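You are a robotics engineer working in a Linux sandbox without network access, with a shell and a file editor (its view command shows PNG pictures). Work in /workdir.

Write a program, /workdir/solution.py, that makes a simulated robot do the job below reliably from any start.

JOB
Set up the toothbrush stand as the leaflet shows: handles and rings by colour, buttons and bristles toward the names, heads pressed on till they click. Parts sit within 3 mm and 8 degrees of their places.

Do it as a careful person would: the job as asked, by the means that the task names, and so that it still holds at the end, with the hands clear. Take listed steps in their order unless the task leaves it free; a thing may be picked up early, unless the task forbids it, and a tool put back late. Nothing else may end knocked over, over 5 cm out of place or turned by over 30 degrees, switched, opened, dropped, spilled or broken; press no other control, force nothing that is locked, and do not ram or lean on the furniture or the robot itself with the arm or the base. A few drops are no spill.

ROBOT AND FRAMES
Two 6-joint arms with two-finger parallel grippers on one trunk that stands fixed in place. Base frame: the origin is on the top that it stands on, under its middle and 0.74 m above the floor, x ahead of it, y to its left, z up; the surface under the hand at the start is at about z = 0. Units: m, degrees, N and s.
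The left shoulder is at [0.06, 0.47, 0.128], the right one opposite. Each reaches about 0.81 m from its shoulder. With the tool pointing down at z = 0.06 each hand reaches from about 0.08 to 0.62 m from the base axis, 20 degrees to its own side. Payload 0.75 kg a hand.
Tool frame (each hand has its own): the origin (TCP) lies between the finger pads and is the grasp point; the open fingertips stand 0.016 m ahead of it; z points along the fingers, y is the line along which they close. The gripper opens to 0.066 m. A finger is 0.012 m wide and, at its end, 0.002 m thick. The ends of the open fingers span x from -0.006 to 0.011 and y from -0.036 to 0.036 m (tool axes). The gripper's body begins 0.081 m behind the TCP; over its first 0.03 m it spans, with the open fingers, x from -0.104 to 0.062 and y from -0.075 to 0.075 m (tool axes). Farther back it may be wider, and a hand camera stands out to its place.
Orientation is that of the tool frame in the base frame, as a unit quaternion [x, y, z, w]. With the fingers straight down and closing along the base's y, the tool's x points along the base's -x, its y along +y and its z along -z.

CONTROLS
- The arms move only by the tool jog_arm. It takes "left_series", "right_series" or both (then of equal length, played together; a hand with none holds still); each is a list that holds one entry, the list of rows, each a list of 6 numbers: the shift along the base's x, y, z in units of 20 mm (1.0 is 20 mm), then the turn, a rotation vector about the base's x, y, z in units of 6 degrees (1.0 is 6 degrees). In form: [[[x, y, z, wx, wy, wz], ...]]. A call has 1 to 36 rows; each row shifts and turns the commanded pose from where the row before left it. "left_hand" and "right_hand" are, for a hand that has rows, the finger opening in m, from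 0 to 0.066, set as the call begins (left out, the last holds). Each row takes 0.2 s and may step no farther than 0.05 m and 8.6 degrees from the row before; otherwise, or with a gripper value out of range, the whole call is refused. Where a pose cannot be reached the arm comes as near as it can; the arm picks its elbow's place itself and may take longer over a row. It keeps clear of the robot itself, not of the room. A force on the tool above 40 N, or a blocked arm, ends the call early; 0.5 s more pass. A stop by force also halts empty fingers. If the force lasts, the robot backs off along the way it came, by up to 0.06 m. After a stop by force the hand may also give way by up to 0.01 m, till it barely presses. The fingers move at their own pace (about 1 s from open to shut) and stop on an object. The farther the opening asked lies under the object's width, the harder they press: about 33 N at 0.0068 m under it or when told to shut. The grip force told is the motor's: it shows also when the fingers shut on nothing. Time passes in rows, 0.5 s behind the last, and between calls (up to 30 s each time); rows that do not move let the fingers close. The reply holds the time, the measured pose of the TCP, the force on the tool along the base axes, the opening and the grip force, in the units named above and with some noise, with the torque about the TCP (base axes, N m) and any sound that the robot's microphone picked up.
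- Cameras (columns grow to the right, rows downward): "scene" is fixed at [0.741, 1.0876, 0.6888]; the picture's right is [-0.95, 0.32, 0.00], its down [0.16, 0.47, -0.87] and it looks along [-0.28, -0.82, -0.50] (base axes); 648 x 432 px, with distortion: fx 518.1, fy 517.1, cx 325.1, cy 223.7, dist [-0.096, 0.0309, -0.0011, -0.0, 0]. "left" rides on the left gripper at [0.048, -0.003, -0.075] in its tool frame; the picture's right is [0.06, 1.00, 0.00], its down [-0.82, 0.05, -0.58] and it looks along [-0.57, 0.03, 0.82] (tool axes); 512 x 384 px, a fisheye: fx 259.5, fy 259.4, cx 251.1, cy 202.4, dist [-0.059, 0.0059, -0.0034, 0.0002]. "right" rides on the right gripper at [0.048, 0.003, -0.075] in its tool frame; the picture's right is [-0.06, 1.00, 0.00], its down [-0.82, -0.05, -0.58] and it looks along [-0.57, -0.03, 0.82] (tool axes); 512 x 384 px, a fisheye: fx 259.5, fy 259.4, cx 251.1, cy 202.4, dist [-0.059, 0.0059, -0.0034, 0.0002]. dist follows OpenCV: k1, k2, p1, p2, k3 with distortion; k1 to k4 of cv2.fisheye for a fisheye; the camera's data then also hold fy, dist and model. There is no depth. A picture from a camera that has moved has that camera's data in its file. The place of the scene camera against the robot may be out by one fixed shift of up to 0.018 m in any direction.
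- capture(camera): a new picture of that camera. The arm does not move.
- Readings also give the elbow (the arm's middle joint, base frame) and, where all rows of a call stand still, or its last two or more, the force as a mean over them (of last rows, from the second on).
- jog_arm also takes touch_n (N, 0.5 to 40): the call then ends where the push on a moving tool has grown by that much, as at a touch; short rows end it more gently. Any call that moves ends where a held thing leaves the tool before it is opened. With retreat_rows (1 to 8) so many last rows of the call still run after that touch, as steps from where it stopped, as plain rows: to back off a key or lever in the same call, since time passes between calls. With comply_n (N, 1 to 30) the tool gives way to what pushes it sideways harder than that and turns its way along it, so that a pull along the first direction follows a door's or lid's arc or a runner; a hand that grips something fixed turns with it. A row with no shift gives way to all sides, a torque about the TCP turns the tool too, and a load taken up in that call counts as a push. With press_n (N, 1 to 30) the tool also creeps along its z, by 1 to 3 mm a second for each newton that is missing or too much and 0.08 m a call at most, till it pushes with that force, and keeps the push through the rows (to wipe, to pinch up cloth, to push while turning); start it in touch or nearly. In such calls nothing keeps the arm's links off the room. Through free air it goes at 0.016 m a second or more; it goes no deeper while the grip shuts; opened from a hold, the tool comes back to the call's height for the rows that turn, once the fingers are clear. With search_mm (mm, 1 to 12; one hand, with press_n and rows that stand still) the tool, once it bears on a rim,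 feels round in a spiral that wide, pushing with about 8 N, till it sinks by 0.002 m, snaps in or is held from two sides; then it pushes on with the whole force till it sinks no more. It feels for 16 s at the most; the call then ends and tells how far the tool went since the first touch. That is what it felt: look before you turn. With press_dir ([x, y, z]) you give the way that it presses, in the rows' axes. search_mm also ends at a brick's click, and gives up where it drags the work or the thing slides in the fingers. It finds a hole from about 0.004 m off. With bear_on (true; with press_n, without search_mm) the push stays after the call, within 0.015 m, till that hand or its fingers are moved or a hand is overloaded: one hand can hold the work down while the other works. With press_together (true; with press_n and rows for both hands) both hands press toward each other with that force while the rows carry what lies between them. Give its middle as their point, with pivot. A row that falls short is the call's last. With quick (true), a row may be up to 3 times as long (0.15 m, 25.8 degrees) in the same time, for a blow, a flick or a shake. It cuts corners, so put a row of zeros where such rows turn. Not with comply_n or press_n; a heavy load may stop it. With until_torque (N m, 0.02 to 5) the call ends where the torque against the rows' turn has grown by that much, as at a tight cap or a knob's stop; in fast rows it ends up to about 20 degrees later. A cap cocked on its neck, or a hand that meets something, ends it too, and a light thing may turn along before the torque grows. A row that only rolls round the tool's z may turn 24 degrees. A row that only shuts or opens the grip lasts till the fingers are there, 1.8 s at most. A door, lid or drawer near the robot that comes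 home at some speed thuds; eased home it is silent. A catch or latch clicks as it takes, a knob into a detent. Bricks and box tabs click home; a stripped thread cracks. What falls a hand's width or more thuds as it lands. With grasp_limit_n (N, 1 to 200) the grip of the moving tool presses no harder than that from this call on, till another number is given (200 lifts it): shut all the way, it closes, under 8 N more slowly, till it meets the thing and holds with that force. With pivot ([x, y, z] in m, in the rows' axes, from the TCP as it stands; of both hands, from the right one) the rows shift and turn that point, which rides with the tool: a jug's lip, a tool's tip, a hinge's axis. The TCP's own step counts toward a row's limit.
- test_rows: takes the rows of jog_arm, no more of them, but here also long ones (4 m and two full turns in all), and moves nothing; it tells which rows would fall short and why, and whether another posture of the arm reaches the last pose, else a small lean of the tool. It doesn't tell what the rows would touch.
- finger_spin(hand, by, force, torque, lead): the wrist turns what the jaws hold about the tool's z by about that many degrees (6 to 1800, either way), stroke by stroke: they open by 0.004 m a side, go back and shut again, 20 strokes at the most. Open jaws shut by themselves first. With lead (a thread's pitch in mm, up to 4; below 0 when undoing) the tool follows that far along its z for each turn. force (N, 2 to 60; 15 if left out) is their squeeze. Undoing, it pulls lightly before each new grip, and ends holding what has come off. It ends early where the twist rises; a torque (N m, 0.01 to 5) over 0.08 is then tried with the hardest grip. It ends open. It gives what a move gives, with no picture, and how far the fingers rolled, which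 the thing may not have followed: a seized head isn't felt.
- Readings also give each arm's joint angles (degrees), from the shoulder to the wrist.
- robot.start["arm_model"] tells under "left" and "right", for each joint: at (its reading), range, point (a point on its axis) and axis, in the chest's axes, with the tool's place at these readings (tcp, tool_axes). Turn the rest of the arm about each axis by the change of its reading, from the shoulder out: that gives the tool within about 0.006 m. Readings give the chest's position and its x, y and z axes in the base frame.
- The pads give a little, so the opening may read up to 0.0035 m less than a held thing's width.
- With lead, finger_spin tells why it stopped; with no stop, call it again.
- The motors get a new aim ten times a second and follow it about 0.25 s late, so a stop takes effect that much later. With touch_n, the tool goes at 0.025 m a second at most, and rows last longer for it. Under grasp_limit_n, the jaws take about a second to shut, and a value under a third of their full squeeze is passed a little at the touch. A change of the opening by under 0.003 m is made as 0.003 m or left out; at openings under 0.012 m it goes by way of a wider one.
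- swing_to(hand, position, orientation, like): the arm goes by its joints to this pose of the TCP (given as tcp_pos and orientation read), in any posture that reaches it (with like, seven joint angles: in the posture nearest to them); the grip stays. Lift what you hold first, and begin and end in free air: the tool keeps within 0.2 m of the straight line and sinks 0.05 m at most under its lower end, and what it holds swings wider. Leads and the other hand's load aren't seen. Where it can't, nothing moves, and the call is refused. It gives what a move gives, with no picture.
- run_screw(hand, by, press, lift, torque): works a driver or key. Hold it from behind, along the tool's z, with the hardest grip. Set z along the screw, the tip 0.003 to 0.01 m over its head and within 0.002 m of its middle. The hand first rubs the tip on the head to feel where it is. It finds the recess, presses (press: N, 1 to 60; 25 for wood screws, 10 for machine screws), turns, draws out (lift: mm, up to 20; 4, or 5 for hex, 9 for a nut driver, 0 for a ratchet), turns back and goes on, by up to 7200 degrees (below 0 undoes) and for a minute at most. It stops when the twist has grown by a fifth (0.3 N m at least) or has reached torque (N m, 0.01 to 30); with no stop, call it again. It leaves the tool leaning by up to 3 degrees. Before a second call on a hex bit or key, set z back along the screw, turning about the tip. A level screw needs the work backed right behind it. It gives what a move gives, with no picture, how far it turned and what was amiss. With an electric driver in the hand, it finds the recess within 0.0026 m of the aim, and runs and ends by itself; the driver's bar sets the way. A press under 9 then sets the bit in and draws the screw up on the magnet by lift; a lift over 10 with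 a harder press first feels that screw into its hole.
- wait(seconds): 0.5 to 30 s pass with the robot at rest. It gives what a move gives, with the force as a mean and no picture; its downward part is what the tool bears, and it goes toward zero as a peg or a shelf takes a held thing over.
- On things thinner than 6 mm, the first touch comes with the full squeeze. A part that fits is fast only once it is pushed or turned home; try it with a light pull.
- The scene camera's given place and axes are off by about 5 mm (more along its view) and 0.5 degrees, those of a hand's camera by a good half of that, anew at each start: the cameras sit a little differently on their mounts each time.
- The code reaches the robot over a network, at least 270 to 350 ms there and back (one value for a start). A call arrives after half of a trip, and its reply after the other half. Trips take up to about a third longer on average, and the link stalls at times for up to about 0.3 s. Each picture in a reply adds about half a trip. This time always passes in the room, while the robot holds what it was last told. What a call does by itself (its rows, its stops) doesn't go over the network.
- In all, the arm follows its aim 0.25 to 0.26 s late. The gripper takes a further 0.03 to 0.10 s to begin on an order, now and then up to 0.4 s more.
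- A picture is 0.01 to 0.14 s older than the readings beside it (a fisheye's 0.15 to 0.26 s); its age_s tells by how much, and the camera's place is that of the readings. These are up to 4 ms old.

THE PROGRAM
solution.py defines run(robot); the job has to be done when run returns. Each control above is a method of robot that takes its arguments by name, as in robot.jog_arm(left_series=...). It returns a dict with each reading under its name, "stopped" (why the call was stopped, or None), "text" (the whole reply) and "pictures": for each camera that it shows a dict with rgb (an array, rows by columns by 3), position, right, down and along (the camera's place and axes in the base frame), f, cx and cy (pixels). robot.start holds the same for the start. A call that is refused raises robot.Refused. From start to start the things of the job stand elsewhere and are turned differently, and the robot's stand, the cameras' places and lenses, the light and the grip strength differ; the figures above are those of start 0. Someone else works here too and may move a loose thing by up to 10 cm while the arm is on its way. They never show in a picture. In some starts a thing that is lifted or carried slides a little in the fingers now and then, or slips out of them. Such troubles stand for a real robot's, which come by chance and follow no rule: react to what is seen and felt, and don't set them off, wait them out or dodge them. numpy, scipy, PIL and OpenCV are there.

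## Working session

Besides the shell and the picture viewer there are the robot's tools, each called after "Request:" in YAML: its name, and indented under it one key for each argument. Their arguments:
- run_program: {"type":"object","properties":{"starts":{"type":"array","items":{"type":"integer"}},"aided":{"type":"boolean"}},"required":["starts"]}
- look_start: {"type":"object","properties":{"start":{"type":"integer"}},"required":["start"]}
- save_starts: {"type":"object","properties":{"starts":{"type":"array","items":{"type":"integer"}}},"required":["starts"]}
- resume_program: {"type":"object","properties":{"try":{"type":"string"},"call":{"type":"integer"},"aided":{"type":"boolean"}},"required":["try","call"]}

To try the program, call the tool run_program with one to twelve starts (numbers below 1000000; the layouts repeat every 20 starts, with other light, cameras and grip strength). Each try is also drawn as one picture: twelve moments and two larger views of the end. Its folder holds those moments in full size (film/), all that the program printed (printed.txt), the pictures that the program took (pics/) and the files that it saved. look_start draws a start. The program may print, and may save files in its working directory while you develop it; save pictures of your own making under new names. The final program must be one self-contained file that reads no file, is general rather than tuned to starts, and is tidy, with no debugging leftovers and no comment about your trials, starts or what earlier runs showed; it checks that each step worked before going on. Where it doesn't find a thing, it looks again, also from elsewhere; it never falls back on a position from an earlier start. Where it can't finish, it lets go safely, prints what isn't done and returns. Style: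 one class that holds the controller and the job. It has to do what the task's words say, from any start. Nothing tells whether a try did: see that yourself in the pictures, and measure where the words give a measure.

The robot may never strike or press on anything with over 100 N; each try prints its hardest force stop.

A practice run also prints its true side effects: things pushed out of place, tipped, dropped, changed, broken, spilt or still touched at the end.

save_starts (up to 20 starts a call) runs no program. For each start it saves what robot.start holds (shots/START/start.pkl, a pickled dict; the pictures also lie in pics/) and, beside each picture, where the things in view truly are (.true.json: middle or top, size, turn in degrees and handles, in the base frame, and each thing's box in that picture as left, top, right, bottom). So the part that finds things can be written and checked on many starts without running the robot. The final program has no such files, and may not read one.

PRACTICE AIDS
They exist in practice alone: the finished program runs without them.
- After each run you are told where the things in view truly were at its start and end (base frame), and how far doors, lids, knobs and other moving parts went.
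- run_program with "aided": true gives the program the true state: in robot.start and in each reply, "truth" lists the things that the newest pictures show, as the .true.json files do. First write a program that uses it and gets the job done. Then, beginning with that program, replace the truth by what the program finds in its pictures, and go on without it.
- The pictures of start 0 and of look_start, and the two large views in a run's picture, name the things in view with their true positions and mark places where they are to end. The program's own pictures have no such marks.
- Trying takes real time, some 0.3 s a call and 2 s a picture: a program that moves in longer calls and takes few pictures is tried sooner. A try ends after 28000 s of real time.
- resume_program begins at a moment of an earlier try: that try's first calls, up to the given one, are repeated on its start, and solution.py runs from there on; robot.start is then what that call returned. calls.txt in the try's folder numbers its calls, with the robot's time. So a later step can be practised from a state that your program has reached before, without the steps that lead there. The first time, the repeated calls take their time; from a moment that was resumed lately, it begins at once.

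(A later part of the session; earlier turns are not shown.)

View /tmp/m.png

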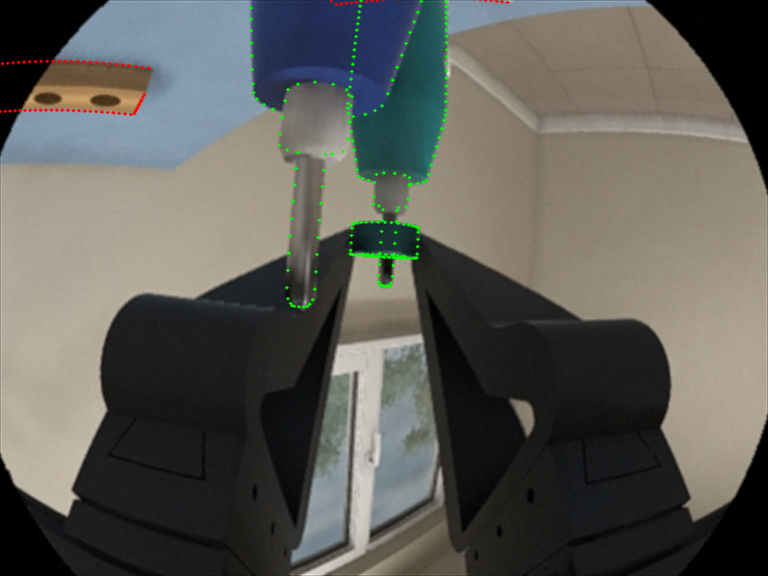

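```bash
cd /workdir && wc -l src/*.py && cat src/10_base.py src/20_shapes.py src/27_grips.py
```

```text
   228 src/10_base.py
   250 src/20_shapes.py
    90 src/25_colours.py
    52 src/27_grips.py
   417 src/30_filter.py
   344 src/40_finding.py
   249 src/50_motion.py
    78 src/55_looking.py
   219 src/57_tracking.py
   137 src/60_planning.py
   188 src/70_handling.py
   117 src/80_job.py
  2369 total
"""Sets up the family toothbrush stand: handles, rings, heads and cup, in the leaflet's order."""
from itertools import product
from types import SimpleNamespace as Record

import cv2
import numpy as np
from scipy import ndimage
from scipy.optimize import linear_sum_assignment
from scipy.spatial import ConvexHull
from scipy.spatial.transform import Rotation

DEG = np.pi / 180
UP = np.array([0.0, 0.0, 1.0])
HANDS = ('left', 'right')
OTHER = {'left': 'right', 'right': 'left'}
OPEN = 0.066


class Setback(Exception):
    """A step did not work out and may be tried anew."""


# ---------------------------------------------------------------- poses

def unit(v):
    return v / np.maximum(np.linalg.norm(v, axis=-1, keepdims=True), 1e-12)


def turn(w):
    """Rotation matrix of a rotation vector."""
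    return cv2.Rodrigues(np.asarray(w, float))[0]


def turn_of(R):
    """Rotation vector of a rotation matrix."""
    return Rotation.from_matrix(R).as_rotvec()


def about(axis, angle):
    """Rotation matrices about a coordinate axis, for one angle or many."""
    angle = np.asarray(angle, float)
    i, j = (axis + 1) % 3, (axis + 2) % 3
    R = np.zeros(angle.shape + (3, 3))
    R[..., axis, axis] = 1
    R[..., i, i] = R[..., j, j] = np.cos(angle)
    R[..., j, i] = np.sin(angle)
    R[..., i, j] = -R[..., j, i]
    return R


def pose(p=(0, 0, 0), R=np.eye(3)):
    """Homogeneous matrices of places and rotations."""
    p, R = np.asarray(p, float), np.asarray(R, float)
    T = np.zeros(np.broadcast_shapes(p.shape[:-1], R.shape[:-2]) + (4, 4))
    T[..., :3, :3], T[..., :3, 3], T[..., 3, 3] = R, p, 1
    return T


def inverse(T):
    R = np.swapaxes(T[..., :3, :3], -1, -2)
    return pose(-(R @ T[..., :3, 3:])[..., 0], R)


def carry(T, points):
    return np.asarray(points, float) @ np.swapaxes(T[..., :3, :3], -1, -2) + (
        T[..., None, :3, 3] if T.ndim > 2 else T[:3, 3])


def shifted(T, d):
    T = T.copy()
    T[..., :3, 3] += d
    return T


def nudged(T, d):
    """The pose shifted by d[:3] and turned about its own origin by d[3:]."""
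    return pose(T[:3, 3] + d[:3], turn(d[3:]) @ T[:3, :3])


def gap(A, B):
    """The nudge that takes pose A to pose B."""
    return np.r_[B[:3, 3] - A[:3, 3], turn_of(B[:3, :3] @ A[:3, :3].T)]


def upright(p, yaw=0.0):
    return pose(p, about(2, yaw))


def yaw_of(T):
    return np.arctan2(T[1, 0] - T[0, 1], T[0, 0] + T[1, 1])


def tilt_of(T):
    return np.arccos(np.clip(T[2, 2], -1, 1))


def wrap(a):
    return (a + np.pi) % (2 * np.pi) - np.pi


def hand_axes(heading, pitch):
    """Tool axes with the fingers down, leant by pitch toward heading; the camera looks that way."""
    return about(2, heading) @ about(1, np.pi - np.asarray(pitch))


# ---------------------------------------------------------------- the arms

SHOULDER = {'left': np.array([0.06, 0.47, 0.128]), 'right': np.array([0.06, -0.47, 0.128])}
JOINT_SIGNS = {'left': np.array([-1, 1, 1, -1, 1, -1]), 'right': np.ones(6)}
JOINT_RANGE = np.array([[-175, -104, 2, -175, -105, -175], [175, 70, 178, 175, 126, 175]]) * DEG
UPPER_ARM = np.array([0.05955, 0.0, 0.3])
FOREARM = 0.3
WRIST = 0.1998


def chain(hand, q):
    """Tool pose, elbow, wrist and the six joint axes at joint angles q (one set or many)."""
    q = np.asarray(q, float)
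    waist = about(2, q[..., 0])
    elbow = SHOULDER[hand] + waist @ about(1, q[..., 1]) @ UPPER_ARM
    forearm = waist @ about(1, q[..., 1] + q[..., 2])
    wrist = elbow + FOREARM * forearm[..., 2]
    rolled = forearm @ about(2, q[..., 3])
    R = rolled @ about(1, q[..., 4]) @ about(2, q[..., 5])
    axes = np.stack([waist[..., 2], waist[..., 1], waist[..., 1],
                     forearm[..., 2], rolled[..., 1], R[..., 2]], -2)
    return pose(wrist + WRIST * R[..., 2], R), elbow, wrist, axes


def forward(hand, q):
    return chain(hand, q)[0]


def jacobian(hand, q):
    T, elbow, wrist, axes = chain(hand, q)
    pivots = np.array([SHOULDER[hand], SHOULDER[hand], elbow, wrist, wrist, wrist])
    return np.vstack([np.cross(axes, T[:3, 3] - pivots).T, axes.T])


def backward(hand, T, bend=1):
    """Joint angles for tool poses, with the wrist bent to the given side; NaN beyond reach."""
    w = T[..., :3, 3] - WRIST * T[..., :3, 2] - SHOULDER[hand]
    upper, offset = np.linalg.norm(UPPER_ARM), np.arctan2(UPPER_ARM[0], UPPER_ARM[2])
    d = np.linalg.norm(w, axis=-1)
    d = np.where((d < upper + FOREARM) & (d > 0.02), d, np.nan)
    waist = np.arctan2(w[..., 1], w[..., 0])
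    shoulder = (np.arctan2(np.hypot(w[..., 0], w[..., 1]), w[..., 2]) - offset
                - np.arccos((upper ** 2 + d * d - FOREARM ** 2) / (2 * upper * d)))
    elbow = offset + np.pi - np.arccos((upper ** 2 + FOREARM ** 2 - d * d) / (2 * upper * FOREARM))
    M = np.swapaxes(about(2, waist) @ about(1, shoulder + elbow), -1, -2) @ T[..., :3, :3]
    return np.stack([waist, shoulder, elbow,
                     np.arctan2(bend * M[..., 1, 2], bend * M[..., 0, 2]),
                     bend * np.arccos(np.clip(M[..., 2, 2], -1, 1)),
                     np.arctan2(bend * M[..., 2, 1], -bend * M[..., 2, 0])], -1)


def joints_near(hand, T, q, firmness=1e-4):
    """Joint angles that reach pose T from the posture q; damped where the arm is singular."""
    weight = np.array([1, 1, 1, 0.15, 0.15, 0.15])
    for _ in range(5):
        J = jacobian(hand, q) * weight[:, None]
        miss = gap(forward(hand, q), T) * weight
        q = q + np.linalg.solve(J.T @ J + firmness ** 2 * np.eye(6), J.T @ miss)
    return q


def weight_torque(hand, q):
    """The torque of the arm's own weight about each joint."""
    T, elbow, wrist, axes = chain(hand, q)
    base = SHOULDER[hand]
    masses = np.array([0.79, 0.32, 0.41, 0.115, 0.9])
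    centres = np.array([base + 0.65 * (elbow - base), elbow + 0.35 * (wrist - elbow),
                        elbow + 0.85 * (wrist - elbow), wrist + 0.045 * T[:3, 2],
                        wrist + T[:3, :3] @ [-0.012, 0, 0.085]])
    borne = np.triu(np.ones((6, 5)), -1) * masses
    pivots = np.array([base, base, elbow, wrist, wrist, wrist])
    moments = borne @ centres - borne.sum(1)[:, None] * pivots
    return (axes * np.cross(moments, -9.81 * UP)).sum(1)


# ---------------------------------------------------------------- cameras

def pixels(view, X):
    """Pixels of points given in the camera's axes."""
    X = np.asarray(X, float)
    k = view.dist
    if view.fisheye:
        r = np.maximum(np.hypot(X[..., 0], X[..., 1]), 1e-12)
        t = np.minimum(np.arctan2(r, X[..., 2]), 1.5)
        s = t * t
        m = X[..., :2] * (t * (1 + s * (k[0] + s * (k[1] + s * (k[2] + s * k[3])))) / r)[..., None]
    else:
        m = np.clip(X[..., :2] / np.maximum(X[..., 2:], 1e-3), -1.5, 1.5)
        x, y = m[..., 0], m[..., 1]
        s = x * x + y * y
        m = m * (1 + s * (k[0] + s * (k[1] + s * k[4])))[..., None] + np.stack(
            [2 * k[2] * x * y + k[3] * (s + 2 * x * x), k[2] * (s + 2 * y * y) + 2 * k[3] * x * y], -1)
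    return m * view.focal + view.centre


def project(view, points):
    return pixels(view, carry(inverse(view.T), points))


def rays(view, uv):
    """Directions, in base axes, in which these pixels look."""
    goal = (np.asarray(uv, float) - view.centre) / view.focal
    m = goal.copy()
    for _ in range(8):
        t = np.maximum(np.linalg.norm(m, axis=-1, keepdims=True), 1e-9)
        X = np.concatenate([m * np.sin(t) / t, np.cos(t)] if view.fisheye else [m, np.ones_like(t)], -1)
        m += goal - (pixels(view, X) - view.centre) / view.focal
    return unit(X) @ view.T[:3, :3].T


def on_level(view, uv, z):
    """Where the rays of these pixels meet the level z."""
    d, eye = rays(view, uv), view.T[:3, 3]
    return eye + d * ((z - eye[2]) / np.minimum(d[..., 2], -1e-3))[..., None]


def sample(image, uv):
    """Bilinear samples of an image at pixels of any array shape; zero outside."""
    flat = np.asarray(uv, np.float32).reshape(-1, 2)
    grid = np.zeros((-(-max(len(flat), 1) // 512) * 512, 2), np.float32)
    grid[:len(flat)] = flat
    found = cv2.remap(image, grid.reshape(-1, 512, 2), None, cv2.INTER_LINEAR)
    return found.reshape((len(grid),) + image.shape[2:])[:len(flat)].reshape(np.shape(uv)[:-1] + image.shape[2:])


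# ---------------------------------------------------------------- the parts
# A part's frame has its origin in the middle of its foot and z along its axis.
# Buttons, bristles and the names on the stand face its -y.

COLOURS = ('teal', 'blue', 'pink', 'yellow')
HOLE_X = np.array([-0.125, -0.070, -0.015, 0.040, 0.112])
HOLE_RADIUS = np.array([0.0144, 0.0144, 0.0144, 0.0144, 0.0244])
HOLE_FLOOR = 0.010
SLABS = {'stand': np.array([0.32, 0.08, 0.03]), 'block': np.array([0.056, 0.25, 0.024]),
         'board': np.array([0.11, 0.25, 0.012])}
SHOULDER_Z = 0.118
SHAFT_TOP = 0.148
BUTTON_Z = 0.081
RING_HEIGHT = 0.008
HEAD_SEAT = 0.1285
HEAD_CATCH = 0.0075

# Profiles (radius, height) of the round parts, walked with the material on the left.
PROFILES = {kind: np.array(profile) / 1000 for kind, profile in {
    'handle': [[0, 0], [14, 0], [14, 97.7], [9.55, 117.8], [4.75, 117.8], [4.75, 125.8], [1.9, 125.8], [1.9, 146.8],
               [1.1, 148], [0, 148]],
    'ring': [[5.9, 0], [9, 0], [9, 8], [5.9, 8], [5.9, 0]],
    'head': [[0, 0], [6.55, 0], [6.55, 6.3], [3.25, 41], [2.83, 56], [0, 56]],
    'cup': [[0, 0], [24, 0], [24, 28], [27, 73.4], [25.7, 75], [24, 73.8], [21.5, 4], [0, 4]]}.items()}
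# The plate and the bristles of a head, as boxes with rounded edges: middle, half size, rounding.
BRUSH = [(np.array([0, 0, 68]) / 1000, np.array([5.45, 2.7, 12]) / 1000, 0.0016),
         (np.array([0, -6.5, 68]) / 1000, np.array([4.7, 5, 10.35]) / 1000, 0.0005)]

# Edges of a finger that stand out in the hand camera; y counts outward from half the opening.
FINGER_EDGES = np.array([[[7.0, 0, 15.5], [-0.3, 0, 15.5]], [[-2.3, 0.2, 13.5], [-25.1, 6.6, -48.6]],
                         [[9.0, 3.6, 11.9], [16.4, 19.9, -25.5]]]) / 1000
FINGER_HULLS = [np.array(hull) / 1000 for hull in (
    [[8.3, 0, 15.5], [-1.6, 0, 15.5], [8.3, 2, 15.5], [-30, 7.5, -60], [19, 26, -39], [19, 6, -42], [-20, 35, -60]],
    [[19, 6, -42], [29, 7, -50], [29, 24, -50], [19, 30, -40], [29, 7, -60], [29, 40, -66], [-22, 8, -64],
     [-22, 8, -80], [29, 7, -80], [29, 45, -80]])]
PAD = np.array([0.0033, 0.0, 0.0155])


def stroke(a, b, step):
    """Points about a step apart along a straight edge, with its direction."""
    a, b = np.asarray(a, float), np.asarray(b, float)
    n = int(np.clip(np.linalg.norm(b - a) / step, 2, 40))
    return a + (b - a) * ((np.arange(n) + 0.5) / n)[:, None], np.tile(unit(b - a), (n, 1))


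def hoop(radius, z, step):
    """Points about a step apart round a circle on the z axis, with their radial directions."""
    n = int(np.clip(2 * np.pi * radius / step, 10, 48))
    a = (np.arange(n) + 0.5) * 2 * np.pi / n
    radial = np.c_[np.cos(a), np.sin(a), 0 * a]
    return radius * radial + z * UP, radial


def gather(pieces):
    """Joins (points, directions, outward directions, kind of edge) into one outline."""
    if not pieces:
        return np.zeros((0, 3)), np.zeros((0, 3)), np.zeros((0, 3)), np.zeros(0)
    return tuple(np.concatenate([np.broadcast_to(p[i], p[0].shape if i < 3 else len(p[0])) for p in pieces])
                 for i in range(4))


def inside_profile(profile, points):
    """Whether points lie within the round part with this profile."""
    r, z = np.hypot(points[..., 0], points[..., 1]), points[..., 2]
    inside = np.zeros(r.shape, bool)
    for (r0, z0), (r1, z1) in zip(profile[:-1], profile[1:]):
        if z0 != z1:
            inside ^= ((z0 > z) != (z1 > z)) & (r < r0 + (z - z0) * (r1 - r0) / (z1 - z0))
    return inside


def round_outline(profile, eye, step, creases=()):
    """The outline of a round part seen from eye: kind 1 for its silhouette, 0 for a crease."""
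    edge = np.diff(profile, axis=0)
    normals = unit(np.c_[edge[:, 1], -edge[:, 0]])
    distance, bearing = max(np.hypot(eye[0], eye[1]), 1e-6), np.arctan2(eye[1], eye[0])
    pieces = []
    for i, (nr, nz) in enumerate(normals):
        (r0, z0), (r1, z1) = profile[i], profile[i + 1]
        grazing = (nr * r0 - nz * (eye[2] - z0)) / (nr * distance) if nr > 0.5 else 2
        for side in (-1, 1) if abs(grazing) < 0.97 else ():
            radial = about(2, bearing + side * np.arccos(grazing))[:, 0]
            pieces.append(stroke(r0 * radial + z0 * UP, r1 * radial + z1 * UP, step) + (nr * radial + nz * UP, 1))
        if r0 == 0:
            continue
        points, radial = hoop(r0, z0, step)
        faces = [n[0] * radial + n[1] * UP for n in (normals[i - 1], normals[i])]
        seen = [(face * unit(eye - points)).sum(1) > 0 for face in faces]
        convex = edge[i - 1, 0] * edge[i, 1] - edge[i - 1, 1] * edge[i, 0] > 0
        for kind, keep in ((1, (seen[0] != seen[1]) & convex), (0, seen[0] & seen[1] & (i in creases))):
            pieces.append((points[keep], np.cross(UP, radial[keep]), (faces[0] + faces[1])[keep], kind))
    return pieces


def box_outline(middle, half, rounding, eye, step):
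    """The silhouette of a box with rounded edges."""
    core, pieces = half - rounding, []
    for i, j, k in ((0, 1, 2), (1, 2, 0), (2, 0, 1)):
        for sj, sk in ((-1, -1), (-1, 1), (1, -1), (1, 1)):
            along, out_j, out_k = np.eye(3)[[i, j, k]] * [[1], [sj], [sk]]
            centre = middle + core * (out_j + out_k)
            if ((eye - centre) @ out_j > 0) != ((eye - centre) @ out_k > 0):
                outward = unit(np.cross(along, eye - centre))
                outward *= np.sign(outward @ (out_j + out_k))
                centre = centre + rounding * outward
                pieces.append(stroke(centre - core * along, centre + core * along, step) + (outward, 1))
    return pieces


def inside_part(kind, points):
    inside = inside_profile(PROFILES[kind], points)
    for middle, half, rounding in BRUSH if kind == 'head' else ():
        inside |= np.linalg.norm(np.maximum(np.abs(points - middle) - half + rounding, 0), axis=-1) < rounding
    return inside


def slab_outline(kind, eye, step):
    """The edges of a slab's top that show against the table, and the rims of the stand's holes."""
    size = SLABS[kind]
    corners = np.array([[-1, -1], [1, -1], [1, 1], [-1, 1]]) * size[:2] / 2
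    pieces = []
    for a, b in zip(corners, np.roll(corners, -1, 0)):
        outward = np.r_[unit(a + b), 0]
        facing = outward @ (eye - np.r_[a, 0]) > 0
        z = 0 if facing and kind != 'stand' else size[2]
        pieces.append(stroke(np.r_[a, z], np.r_[b, z], step) + (outward, 0 if facing and kind == 'stand' else 1))
    for x, radius in zip(HOLE_X, HOLE_RADIUS) if kind == 'stand' else ():
        points, radial = hoop(radius, size[2], step)
        pieces.append((points + [x, 0, 0], np.cross(UP, radial), -radial, 2))
    return gather(pieces)


def finger_outline(opening):
    pieces = []
    for side in (-1, 1):
        for (a, b), step, outward in zip(FINGER_EDGES, (0.001, 0.0025, 0.002), (UP, (-1, -1, 0), (1, 1, 0))):
            ends = (np.array([a, b]) + [0, opening / 2, 0]) * [1, side, 1]
            pieces.append(stroke(ends[0], ends[1], step) + (np.array(outward) * [1, side, 1], 3))
    return gather(pieces)


def outline(kind, eye, step):
    if kind in SLABS:
        return slab_outline(kind, eye, step)
    pieces = round_outline(PROFILES[kind], eye, step, {'handle': (4,), 'ring': (3,), 'cup': (3, 5)}.get(kind, ()))
    for box in BRUSH if kind == 'head' else ():
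        pieces += box_outline(*box, eye, step)
    points, along, outward, kinds = gather(pieces)
    sight = unit(eye - points)[:, None] * np.r_[-np.geomspace(0.0008, 0.03, 10), np.geomspace(0.0008, 0.12, 30)][:, None]
    blocked = inside_part(kind, (points + 0.0002 * unit(outward))[:, None] + sight)
    clear = ~blocked[:, 10:].any(1) & ~(blocked[:, :10].any(1) & (kind == 'head'))
    return points[clear], along[clear], outward[clear], kinds[clear]


def find_edges(image, uv, normals, reach, polarity):
    """How far along each normal the best edge lies, and how strong it is."""
    t = np.arange(-reach - 1.5, reach + 1.51, 0.5)
    across = normals[:, None, None] * t[:, None, None]
    beside = normals[:, None, None, ::-1] * [-1, 1] * np.array([-1, 0, 1])[:, None]
    slope = 2 * ndimage.gaussian_filter1d(sample(image, uv[:, None, None] + across + beside).mean(2),
                                          1.3, axis=1, order=1, mode='nearest')
    strength = np.linalg.norm(slope, axis=2) * (slope.sum(2) * polarity[:, None] >= 0)
    peak = np.zeros(strength.shape, bool)
    peak[:, 2:-2] = (strength[:, 2:-2] >= strength[:, 1:-3]) & (strength[:, 2:-2] > strength[:, 3:-1])
    i = np.argmax(np.sqrt(strength) * peak * np.exp(-0.5 * (t / reach) ** 2), 1).clip(1, len(t) - 2)
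    k = np.arange(len(uv))
    a, b, c = strength[k, i - 1], strength[k, i], strength[k, i + 1]
    return t[i] + np.clip(0.25 * (a - c) / np.minimum(a - 2 * b + c, -1e-6), -0.5, 0.5), b * peak[k, i]


def lever(arm):
    """How a nudge about one point shows at another, arm away."""
    M = np.eye(6)
    M[:3, 3:] = np.cross(arm, np.eye(3))
    return M


# ---------------------------------------------------------------- bulk, for keeping clear

FINGER_BALLS = np.array([[0.4, 2, 13.5, 2], [6.2, 2, 13.5, 2], [-1, 3.5, 7, 3], [6.8, 3.5, 7, 3],
                         [-3, 6, -2, 4.5], [7, 6, -2, 4.5], [-5.5, 9.5, -14, 6.5], [7, 9.5, -14, 6.5],
                         [-9, 13.5, -28, 9], [8, 13.5, -28, 9], [-12, 18, -44, 12], [11, 18, -44, 12],
                         [-14, 22, -62, 16], [14, 22, -60, 16], [-10, 6, -14, 4], [11, 6, -14, 4],
                         [-15, 8, -28, 5], [13, 8, -28, 5], [-20, 10, -44, 6], [15, 10, -41, 6],
                         [23, 13, -54, 9], [23, 13, -69, 9], [22, 29, -57, 11]]) / 1000
BODY_BALLS = np.array([[x, y, -97, 20] for x in (-10, 10) for y in (-57, -30, 0, 30, 57)] + [
    [46, 0, -88, 20], [-82, 0, -106, 29], [-46, 0, -120, 22], [0, 0, -135, 36], [0, 0, -168, 35],
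    [0, 0, -200, 36]]) / 1000
LINK_RADIUS = 0.035
BASE_BALLS = np.array([[0, 0, -90, 75], [0, 0, -40, 62], [0, 0, 0, 55], [-130, 0, -100, 65]]) / 1000
PART_BALLS = {'handle': [[0, 0, z, 14] for z in range(14, 115, 16)] + [[0, 0, 128, 6], [0, 0, 138, 3], [0, 0, 147, 3]],
              'ring': [[4.5 * np.cos(a), 4.5 * np.sin(a), 4, 5] for a in np.arange(6) * np.pi / 3],
              'head': [[0, 0, 6, 6.5], [0, 0, 17, 6], [0, 0, 28, 5], [0, 0, 38, 4], [0, 0, 47, 4],
                       [0, -3, 61, 9], [0, -3, 72, 9]],
              'cup': [[x, y, z, 14] for z in (14, 38, 62) for x, y in ((13, 0), (-13, 0), (0, 13), (0, -13),
                                                                      (9, 9), (-9, 9), (9, -9), (-9, -9))]}
PART_BALLS = {kind: np.array(balls) / 1000 for kind, balls in PART_BALLS.items()}
PEG_BALLS = np.array([[0.028, y, z, 0.003] for y in (-0.09, -0.03, 0.03, 0.09) for z in (0.018, 0.025)])
LEAFLET = np.array([[-0.21, -0.0965, 0], [0.21, -0.0965, 0], [0.21, 0.045, 0.265], [-0.21, 0.045, 0.265]])
LEAFLET_BULK = np.vstack([LEAFLET, LEAFLET[:2] * [1, -1, 1]])
POST_BALLS = np.array([[0, 0, 0.02, 0.047], [0, 0, 0.06, 0.042]] + [
    [-0.13 * t, 0, 0.07 + 0.53 * t, 0.026] for t in np.linspace(0.05, 1, 20)] + [[-0.1, 0, 0.8, 0.15]])


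def tool_balls(opening):
    finger = FINGER_BALLS + [0, opening / 2, 0, 0]
    return np.vstack([finger, finger * [1, -1, 1, 1], BODY_BALLS])


def arm_balls(hand, q):
    """Centres of the balls along the upper arm, and of those along the forearm."""
    q = np.asarray(q, float)
    _, elbow, wrist, _ = chain(hand, q)
    axes = (about(2, q[..., 0]) @ about(1, q[..., 1]))[..., None, :, :]
    upper = np.array([[t, side] for t in np.linspace(1 / 3, 1, 5) for side in (-0.033, 0.033)])
    fore = np.array([[0, -0.03], [0, 0.03], [1, -0.02], [1, 0.02], [2, 0], [3, 0], [4, 0], [5, 0]]) / [6, 1]
    return (SHOULDER[hand] + upper[:, :1] * UPPER_ARM[2] * axes[..., 2] + upper[:, 1:] * axes[..., 1],
            elbow[..., None, :] + fore[:, :1] * (wrist - elbow)[..., None, :] + fore[:, 1:] * axes[..., 1])


def base_distance(points):
    """How far points, given from the foot of an arm, are from its turntable, its column and the box behind them."""
    x, y, z = np.moveaxis(points, -1, 0)
    radius, box = np.hypot(x, y), np.hypot(np.maximum(np.abs(x + 0.098) - 0.098, 0), np.maximum(np.abs(y) - 0.052, 0))
    solids = (radius - 0.101, z - 0.074), (radius - 0.037, z - 0.146), (box, z - 0.081)
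    return np.min([np.hypot(np.maximum(aside, 0), np.maximum(above, 0)) for aside, above in solids], 0)


def box_distance(points, T, half):
    d = np.abs(carry(inverse(T), points)) - half
    return np.linalg.norm(np.maximum(d, 0), axis=-1) + np.minimum(d.max(-1), 0)


def box_corners(half):
    return np.array([[x, y, z] for x in (-1, 1) for y in (-1, 1) for z in (0, 1)]) * half


def solid_distance(points, corners):
    """A close lower bound of the distance from the convex hull of these corners."""
    bevels = [v for v in np.ndindex(3, 3, 2) if v != (1, 1, 0)]
    normals = np.vstack([ConvexHull(corners).equations[:, :3], unit(np.array(bevels) - [1.0, 1, 0])])
    return (points @ normals.T - (corners @ normals.T).max(0)).max(-1)


def ball_distance(points, balls):
    flat = points.reshape(-1, 3)
    square = (flat * flat).sum(1)[:, None] - 2 * flat @ balls[:, :3].T + (balls[:, :3] ** 2).sum(1)
    return (np.sqrt(np.maximum(square, 0)) - balls[:, 3]).min(1).reshape(points.shape[:-1])


# ---------------------------------------------------------------- ways to hold the parts

# For each grip: its height on the part, the width there, the step of its headings round the part,
# its pitches against the part's axis, and what speaks against it.
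GRIPS = {'handle': [(0.088, 0.028, 15, range(-90, 91, 15), 0)],
         'ring': [(0.004, 0.018, 15, range(-90, 91, 10), 0)],
         'head': [(0.066, 0.011, 180, range(-60, 81, 10), 0),
                  (0.03, 0.0086, 15, (-90, -75, -60, -45, -30, 30, 45, 60, 75, 90), 0.7)],
         'cup': [(0.05, 0.051, 15, range(-60, 76, 15), 0)]}
OPENING = {'handle': 0.040, 'ring': 0.030, 'head': 0.030, 'cup': OPEN}
SQUEEZE = {'handle': 200, 'ring': 200, 'head': 200, 'cup': 22}
BEST_PITCH = {'handle': 15 * DEG, 'ring': 5 * DEG, 'head': 10 * DEG, 'cup': 15 * DEG}
# How far over its seat a part first has to fit, how far aside it may be there, and how hard it may be pressed.
ENTRY = {'handle': 0.020, 'ring': 0.008, 'head': SHAFT_TOP - HEAD_SEAT, 'cup': 0.020}
PLAY = {'handle': 0.0006, 'ring': 0.0012, 'head': 0.0018, 'cup': 0.0006}
PRESS = {'handle': 8, 'ring': 0, 'head': 36, 'cup': 12}
HOVER = 0.045
FACED = ('handle', 'head')
SPINS = upright(np.zeros(3), np.arange(0, 360, 15) * DEG)
RING_FLIPPED = pose(RING_HEIGHT * UP, about(0, np.pi))


def lowest(kind, T):
    """The height of a round part's lowest point."""
    radius, z = PROFILES[kind].T
    return T[2, 3] + (z * T[2, 2] - radius * np.sin(tilt_of(T))).min()


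def grasps(kind, T):
    """Tool poses in the frame of a part that rests at T, with their widths and what speaks against them."""
    rows, lying = [], tilt_of(T) > 15 * DEG
    for height, width, step, pitches, against in GRIPS[kind]:
        headings = np.arctan2(T[2, 1], T[2, 0]) + np.array([0, np.pi]) if lying else np.arange(90, 450, step) * DEG
        rows += [(height, width, heading, pitch * DEG, against) for heading in headings for pitch in pitches
                 if not (lying and step == 180)]
    height, width, heading, pitch, against = np.array(rows).T
    R = hand_axes(heading, pitch)
    depth = 0.004 + 0.005 * np.abs(np.sin(pitch)) * (kind != 'ring')
    tools = T @ pose(height[:, None] * UP - R @ PAD + depth[:, None] * R[..., 2], R)
    tips = carry(tools, PAD + np.array([[-0.005, 0, 0], [0.005, 0, 0]]))[..., 2].min(1)
    tools = shifted(tools, np.maximum(lowest(kind, T) + 0.001 - tips, 0)[:, None] * UP)
    return inverse(T) @ tools, width, against + 0.3 * np.abs(pitch - BEST_PITCH[kind]) + 0.25 * (pitch < 0) * (kind != 'ring')


def leaning(kind, G):
    """How a part leans as it is put on the table with grasps G: a ring falls flat from there by itself."""
    fingers = G[:, :3, 2]
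    lean = np.clip(np.arccos(-fingers[:, 2:].clip(-1, 1)) - 45 * DEG, 0, 45 * DEG) * (kind == 'ring')
    R = Rotation.from_rotvec(lean * unit(np.cross(UP, fingers))).as_matrix()
    return pose((0.009 * np.sin(lean) + 0.004 * np.cos(lean)) * UP - 0.004 * R[..., 2], R)
```

```bash
cd /workdir && cat src/60_planning.py src/80_job.py
```

```text
    # ------------------------------------------------------------ choosing the hand, the grip and the way

    def goal(self, part):
        """The pose in which a part sits in its place; buttons and bristles face as the stand does."""
        T = part.holder.T @ pose(part.seat)
        return T @ upright((0, 0, 0), yaw_of(self.stand.T) - yaw_of(T))

    def offset(self, part):
        """Where a part is against its goal: aside, above, its lean and its turn."""
        T = inverse(self.goal(part)) @ self.where(part)
        return np.hypot(T[0, 3], T[1, 3]), T[2, 3], tilt_of(T), yaw_of(T) * (part.kind in FACED)

    def engaged(self, part, slack=0.004):
        """Whether a part is in its hole or on its shaft."""
        aside, above, lean, _ = self.offset(part)
        return aside < slack and above < ENTRY[part.kind] - 0.004 and lean < 12 * DEG

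    def merit(self, hand, part, tools, lenience=0.0, most=np.inf):
        """How well a hand can work on a part at these tool poses: up to 1.5, and -9 where it cannot.

        In each row of poses only so many of those within reach are weighed.
        """
        flat = tools.reshape(-1, 4, 4)
        q, above = backward(hand, flat), backward(hand, shifted(flat, HOVER * UP))
        lenience = max(lenience, 3 * DEG * (part.hand == hand or self.setbacks > 2))
        ease = np.minimum(self.ease(hand, q), self.ease(hand, above)) + lenience
        skip = [part] + (self.riders(part.holder) if part.holder.kind == 'handle' else [])
        merit = np.full(len(flat), -9.0)
        reached = np.atleast_1d(((ease > 0) & (np.abs(q - above).max(1) < 35 * DEG)).reshape(tools.shape[:-2]))
        reached = np.flatnonzero(reached & (reached.cumsum(-1) <= most))
        for chosen in np.array_split(reached, len(reached) // 400 + 1) if len(reached) else ():
            room = self.clearance(hand, np.vstack([q[chosen], above[chosen]]), OPENING[part.kind], skip=skip, grasping=True)
            room = room.reshape(2, -1).min(0)
            merit[chosen] = np.where(room > (-0.001 if lenience else 0.001),
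                                     np.clip(room / 0.015, 0, 1) + np.minimum(ease[chosen] / (24 * DEG), 0.5), -9)
        return merit.reshape(tools.shape[:-2])

    def goal_merit(self, hand, part, G):
        """For each grasp: the merit of bringing the part to its goal with it, and that goal."""
        goals = self.goal(part) @ SPINS[:1 if part.kind in FACED else None]
        merit = self.merit(hand, part, goals[:, None] @ G)
        return merit.max(0), goals[merit.argmax(0)]

    def spots(self, part, hand, n=400):
        """Free places on the table where a hand may put a part down for a new grip, and how cramped each is."""
        points = self.table_points(0.01, 0.06)
        reach = [np.linalg.norm(points - SHOULDER[one], axis=1) for one in HANDS]
        points = points[(reach[HANDS.index(hand)] < 0.74) & (np.min(reach, 0) > 0.2)]
        room = self.distances(hand, points, [part], 0) - PROFILES[part.kind][:, 0].max() - 0.015
        cramped = np.clip(1 - room / 0.06, 0, 1) + 0.5 * ~self.on_table(points, 0.12) + 1.5 * (points[:, 0] < 0.15)
        liking = (room > 0) * np.exp(-cramped - np.linalg.norm(points - self.goal(part)[:3, 3], axis=1) / 0.15)
        chosen = self.random.choice(len(points), n, p=liking / liking.sum())
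        return upright(points[chosen] * [1, 1, 0], self.random.uniform(-np.pi, np.pi, n)), cramped[chosen]

    def onward_merit(self, part, spots):
        """For each spot: the merit of the best way to bring the part from there to its goal."""
        G, _, against = grasps(part.kind, np.eye(4))
        best = np.full(len(spots), -9.0)
        for hand in HANDS:
            there = self.goal_merit(hand, part, G)[0]
            chosen = np.argsort(against - there + self.random.uniform(0, 0.5, len(G)))[:np.clip((there > 0).sum(), 1, 200)]
            merit = np.minimum(self.merit(hand, part, spots[:, None] @ G[chosen], most=12), there[chosen])
            best = np.maximum(best, (merit - against[chosen]).max(1))
        return best

    def starts(self, part):
        """The ways in which a part may be held, hand by hand."""
        if part.hand:
            return [Record(hand=part.hand, T=part.T, G=inverse(part.T)[None], width=[None], against=np.zeros(1), merit=np.ones(1))]
        found = []
        for T in [part.T] + [part.T @ RING_FLIPPED] * int(part.kind == 'ring' and tilt_of(part.T) > 70 * DEG):
            G, width, against = grasps(part.kind, T)
            for hand in HANDS:
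                merit = self.merit(hand, part, T @ G)
                ok = merit > 0
                if ok.any():
                    found.append(Record(hand=hand, T=T, G=G[ok], width=width[ok], against=against[ok], merit=merit[ok]))
        return found

    @staticmethod
    def new_plan(start, i, worth, target, seated, final):
        return Record(worth=worth, hand=start.hand, T=start.T, G=start.G[i], width=start.width[i], target=target,
                      seated=seated, final=final)

    def direct_plan(self, part, start, whim=0.0):
        merit, goals = self.goal_merit(start.hand, part, start.G)
        worth = np.sort([merit, start.merit], 0).T @ [0.8, 0.2] - start.against + whim * self.random.random(len(merit))
        return self.new_plan(start, worth.argmax(), worth.max(), goals[worth.argmax()], True, True)

    def relay_plan(self, part, start, whim, to_goal):
        """The best way to leave a part for a new grip: on the table, or loosely in its seat and turned any way."""
        order = np.argsort(start.against - start.merit + self.random.uniform(0, 0.1 + whim, len(start.G)))
        chosen = order[np.sort(np.unique(start.G[order, 2].round(3), axis=0, return_index=True)[1])]
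        G, (spots, cramped) = start.G[chosen], self.spots(part, start.hand)
        seats = self.goal(part) @ SPINS[:None if to_goal and part.kind in FACED else 0]
        spots, cramped = np.vstack([spots, seats]), np.r_[cramped, np.full(len(seats), 0.5)]
        seated = np.arange(len(spots)) >= len(spots) - len(seats)
        targets = spots[:, None] @ leaning(part.kind, G)
        worth = np.minimum(self.merit(start.hand, part, targets @ G, most=8), start.merit[chosen]) - start.against[chosen]
        # A head that is held low on its stem stands poorly by itself.
        cramped = cramped[:, None] + 1.5 * np.outer(~seated, (part.kind == 'head') & (carry(G, PAD)[:, 0, 2] < 0.05))
        picked = np.arange(len(spots)), (worth - 0.4 * cramped).argmax(1)
        kept = np.argsort(-np.minimum(worth[picked], 0.3) - 0.3 * seated + self.random.uniform(0, 0.3, len(spots)))[:150]
        total = np.minimum(worth[picked][kept], np.maximum(self.onward_merit(part, spots[kept]), -2)) - 0.4 * cramped[picked][kept]
        i = kept[total.argmax()]
        return self.new_plan(start, chosen[picked[1][i]], total.max() - 0.3, targets[picked][i], seated[i], False)

    def plan(self, part, whim=0.0, to_goal=True):
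        """The best next move of a part: to its goal, or to where another grip gets it there.

        whim adds chance to the choice, so that what has failed is not simply done again.
        """
        starts = self.starts(part)
        plans = [self.direct_plan(part, start, whim) for start in starts if to_goal and self.is_known(part)]
        for start in starts * 3:
            if any(plan.worth > (0 if part.hand else 0.3) for plan in plans if plan.final or start is starts[0]):
                break
            plans.append(self.relay_plan(part, start, whim, to_goal and self.is_seen(part)))
        best = max(plans, key=lambda plan: plan.worth, default=None)
        if not best or best.worth < -4:
            raise Setback(f'no way to handle the {part.name}')
        return best

    def pair_heads(self, handles):
        """Gives each loose head that one of these handles to which it is brought most easily."""
        loose = [head for head in self.heads if head.base is not head.holder]
        free = [head.holder for head in loose]
        worth = np.zeros((len(loose), len(free)))
        for row, head in zip(worth, loose):
            starts = [] if head.lost else self.starts(head)
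            by_relay = max([(start.merit - start.against).max() for start in starts], default=0) - 1
            for k, head.holder in enumerate(free):
                row[k] = max([self.direct_plan(head, start).worth for start in starts] + [by_relay])
        for i, k in zip(*linear_sum_assignment(worth, maximize=True)):
            loose[i].holder = free[k]
        self.heads.sort(key=lambda head: handles.index(head.holder))

    # ------------------------------------------------------------ the job

    @staticmethod
    def is_seen(part):
        return part.fits > 0 and part.missed < 3

    def is_known(self, part):
        return self.is_seen(part) and (part.facing > 1 or part.kind not in FACED)

    def in_place(self, part):
        if part.lost or part.hand or part.holder.lost or not self.is_known(part):
            return False
        aside, above, lean, turned = self.offset(part)
        return (aside < 0.0025 and above < 0.0025 and lean < 5 * DEG and abs(turned) < 5 * DEG
                and (part.clicked or part.kind != 'head'))

    def is_due(self, part):
        """Whether all is in place that has to be there before this part."""
        if part.holder is self.stand:
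            return True
        return self.in_place(part.holder) and (part.kind == 'ring' or self.in_place(self.rings[self.handles.index(part.holder)]))

    def persist(self, step, *arguments, tries=4):
        """Repeats a step after setbacks; tells whether it came to its end."""
        troubled = False
        for _ in range(tries):
            try:
                if troubled:
                    self.recover()
                step(*arguments)
                return True
            except (Setback, ValueError) as setback:
                self.note(setback)
                troubled = True
                self.setbacks += 1
        return False

    def note(self, setback):
        print('Setback:', setback)

    def bring(self, part):
        """Works on a part till it is seen in its place."""
        for _ in range(6):
            self.locate()
            if part.lost or part.holder.lost:
                return
            whim = min(0.15 * self.setbacks, 1)
            if not part.hand:
                self.study(part)
                if self.in_place(part):
                    return
                self.pick(part, self.plan(part, whim))
            plan = self.plan(part, whim)
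            if plan.seated:
                self.fit_in(part, plan.target, plan.final)
            else:
                self.set_down(part, plan.target)

    def put_aside(self, part):
        """Frees the hand of a part that could not be brought to its place."""
        if part.hand and self.engaged(part, 0.008):
            self.let_go(part, self.where(part), SLIDE_IN_SEAT, part.holder)
        elif part.hand:
            self.set_down(part, self.plan(part, 1, to_goal=False).target, forced=True)

    def inspect(self, handle):
        """Looks anew at the button of a handle in its place, since later work may have turned it."""
        self.locate()
        if self.in_place(handle):
            handle.facing = 2
            self.loosen(handle, SLIDE_IN_SEAT * [0.3, 0.3, 0.1, 0.3, 0.3, 2])
            self.study(handle)

    def steps(self):
        """The parts, step by step as the leaflet lists them; within a step the far places come first."""
        worker = SHOULDER[self.hands_for(self.stand.T[:3, 3])[0]]
        handles = sorted(self.handles, key=lambda handle: -np.linalg.norm(self.goal(handle)[:3, 3] - worker))
        for head, handle in zip(self.heads, handles):
            head.holder, head.seat = handle, HEAD_SEAT * UP
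        return [handles, [self.rings[self.handles.index(handle)] for handle in handles], self.heads, [self.cup]]

    def assemble(self, steps):
        for step in steps:
            if step is self.heads:
                self.persist(self.pair_heads, steps[0])
            for attempt, part in product(range(3), step):
                if self.is_due(part) and not self.in_place(part):
                    self.setbacks = 2 * attempt
                    self.given_up = [thing for thing in self.given_up if thing is not part]
                    for arm in self.arms.values():
                        arm.barred = []
                    self.persist(self.bring, part, tries=6)
                    self.persist(self.put_aside, part, tries=6)
                    if part.hand:
                        return

    def do_job(self):
        if not self.persist(self.survey):
            print('Nothing is done: the stand cannot be found.')
            return
        for hand in HANDS:
            self.persist(self.calibrate, hand)
        steps = self.steps()
        self.assemble(steps)
        for handle in self.handles:
            self.persist(self.inspect, handle)
        self.assemble(steps)
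        for hand in HANDS:
            self.persist(self.park, hand)
        for part in sum(steps, []):
            if not self.in_place(part):
                print('Not done:', part.name, '' if part.holder is self.stand else 'on the ' + part.holder.name)


def run(robot):
    ToothbrushJob(robot).do_job()
```

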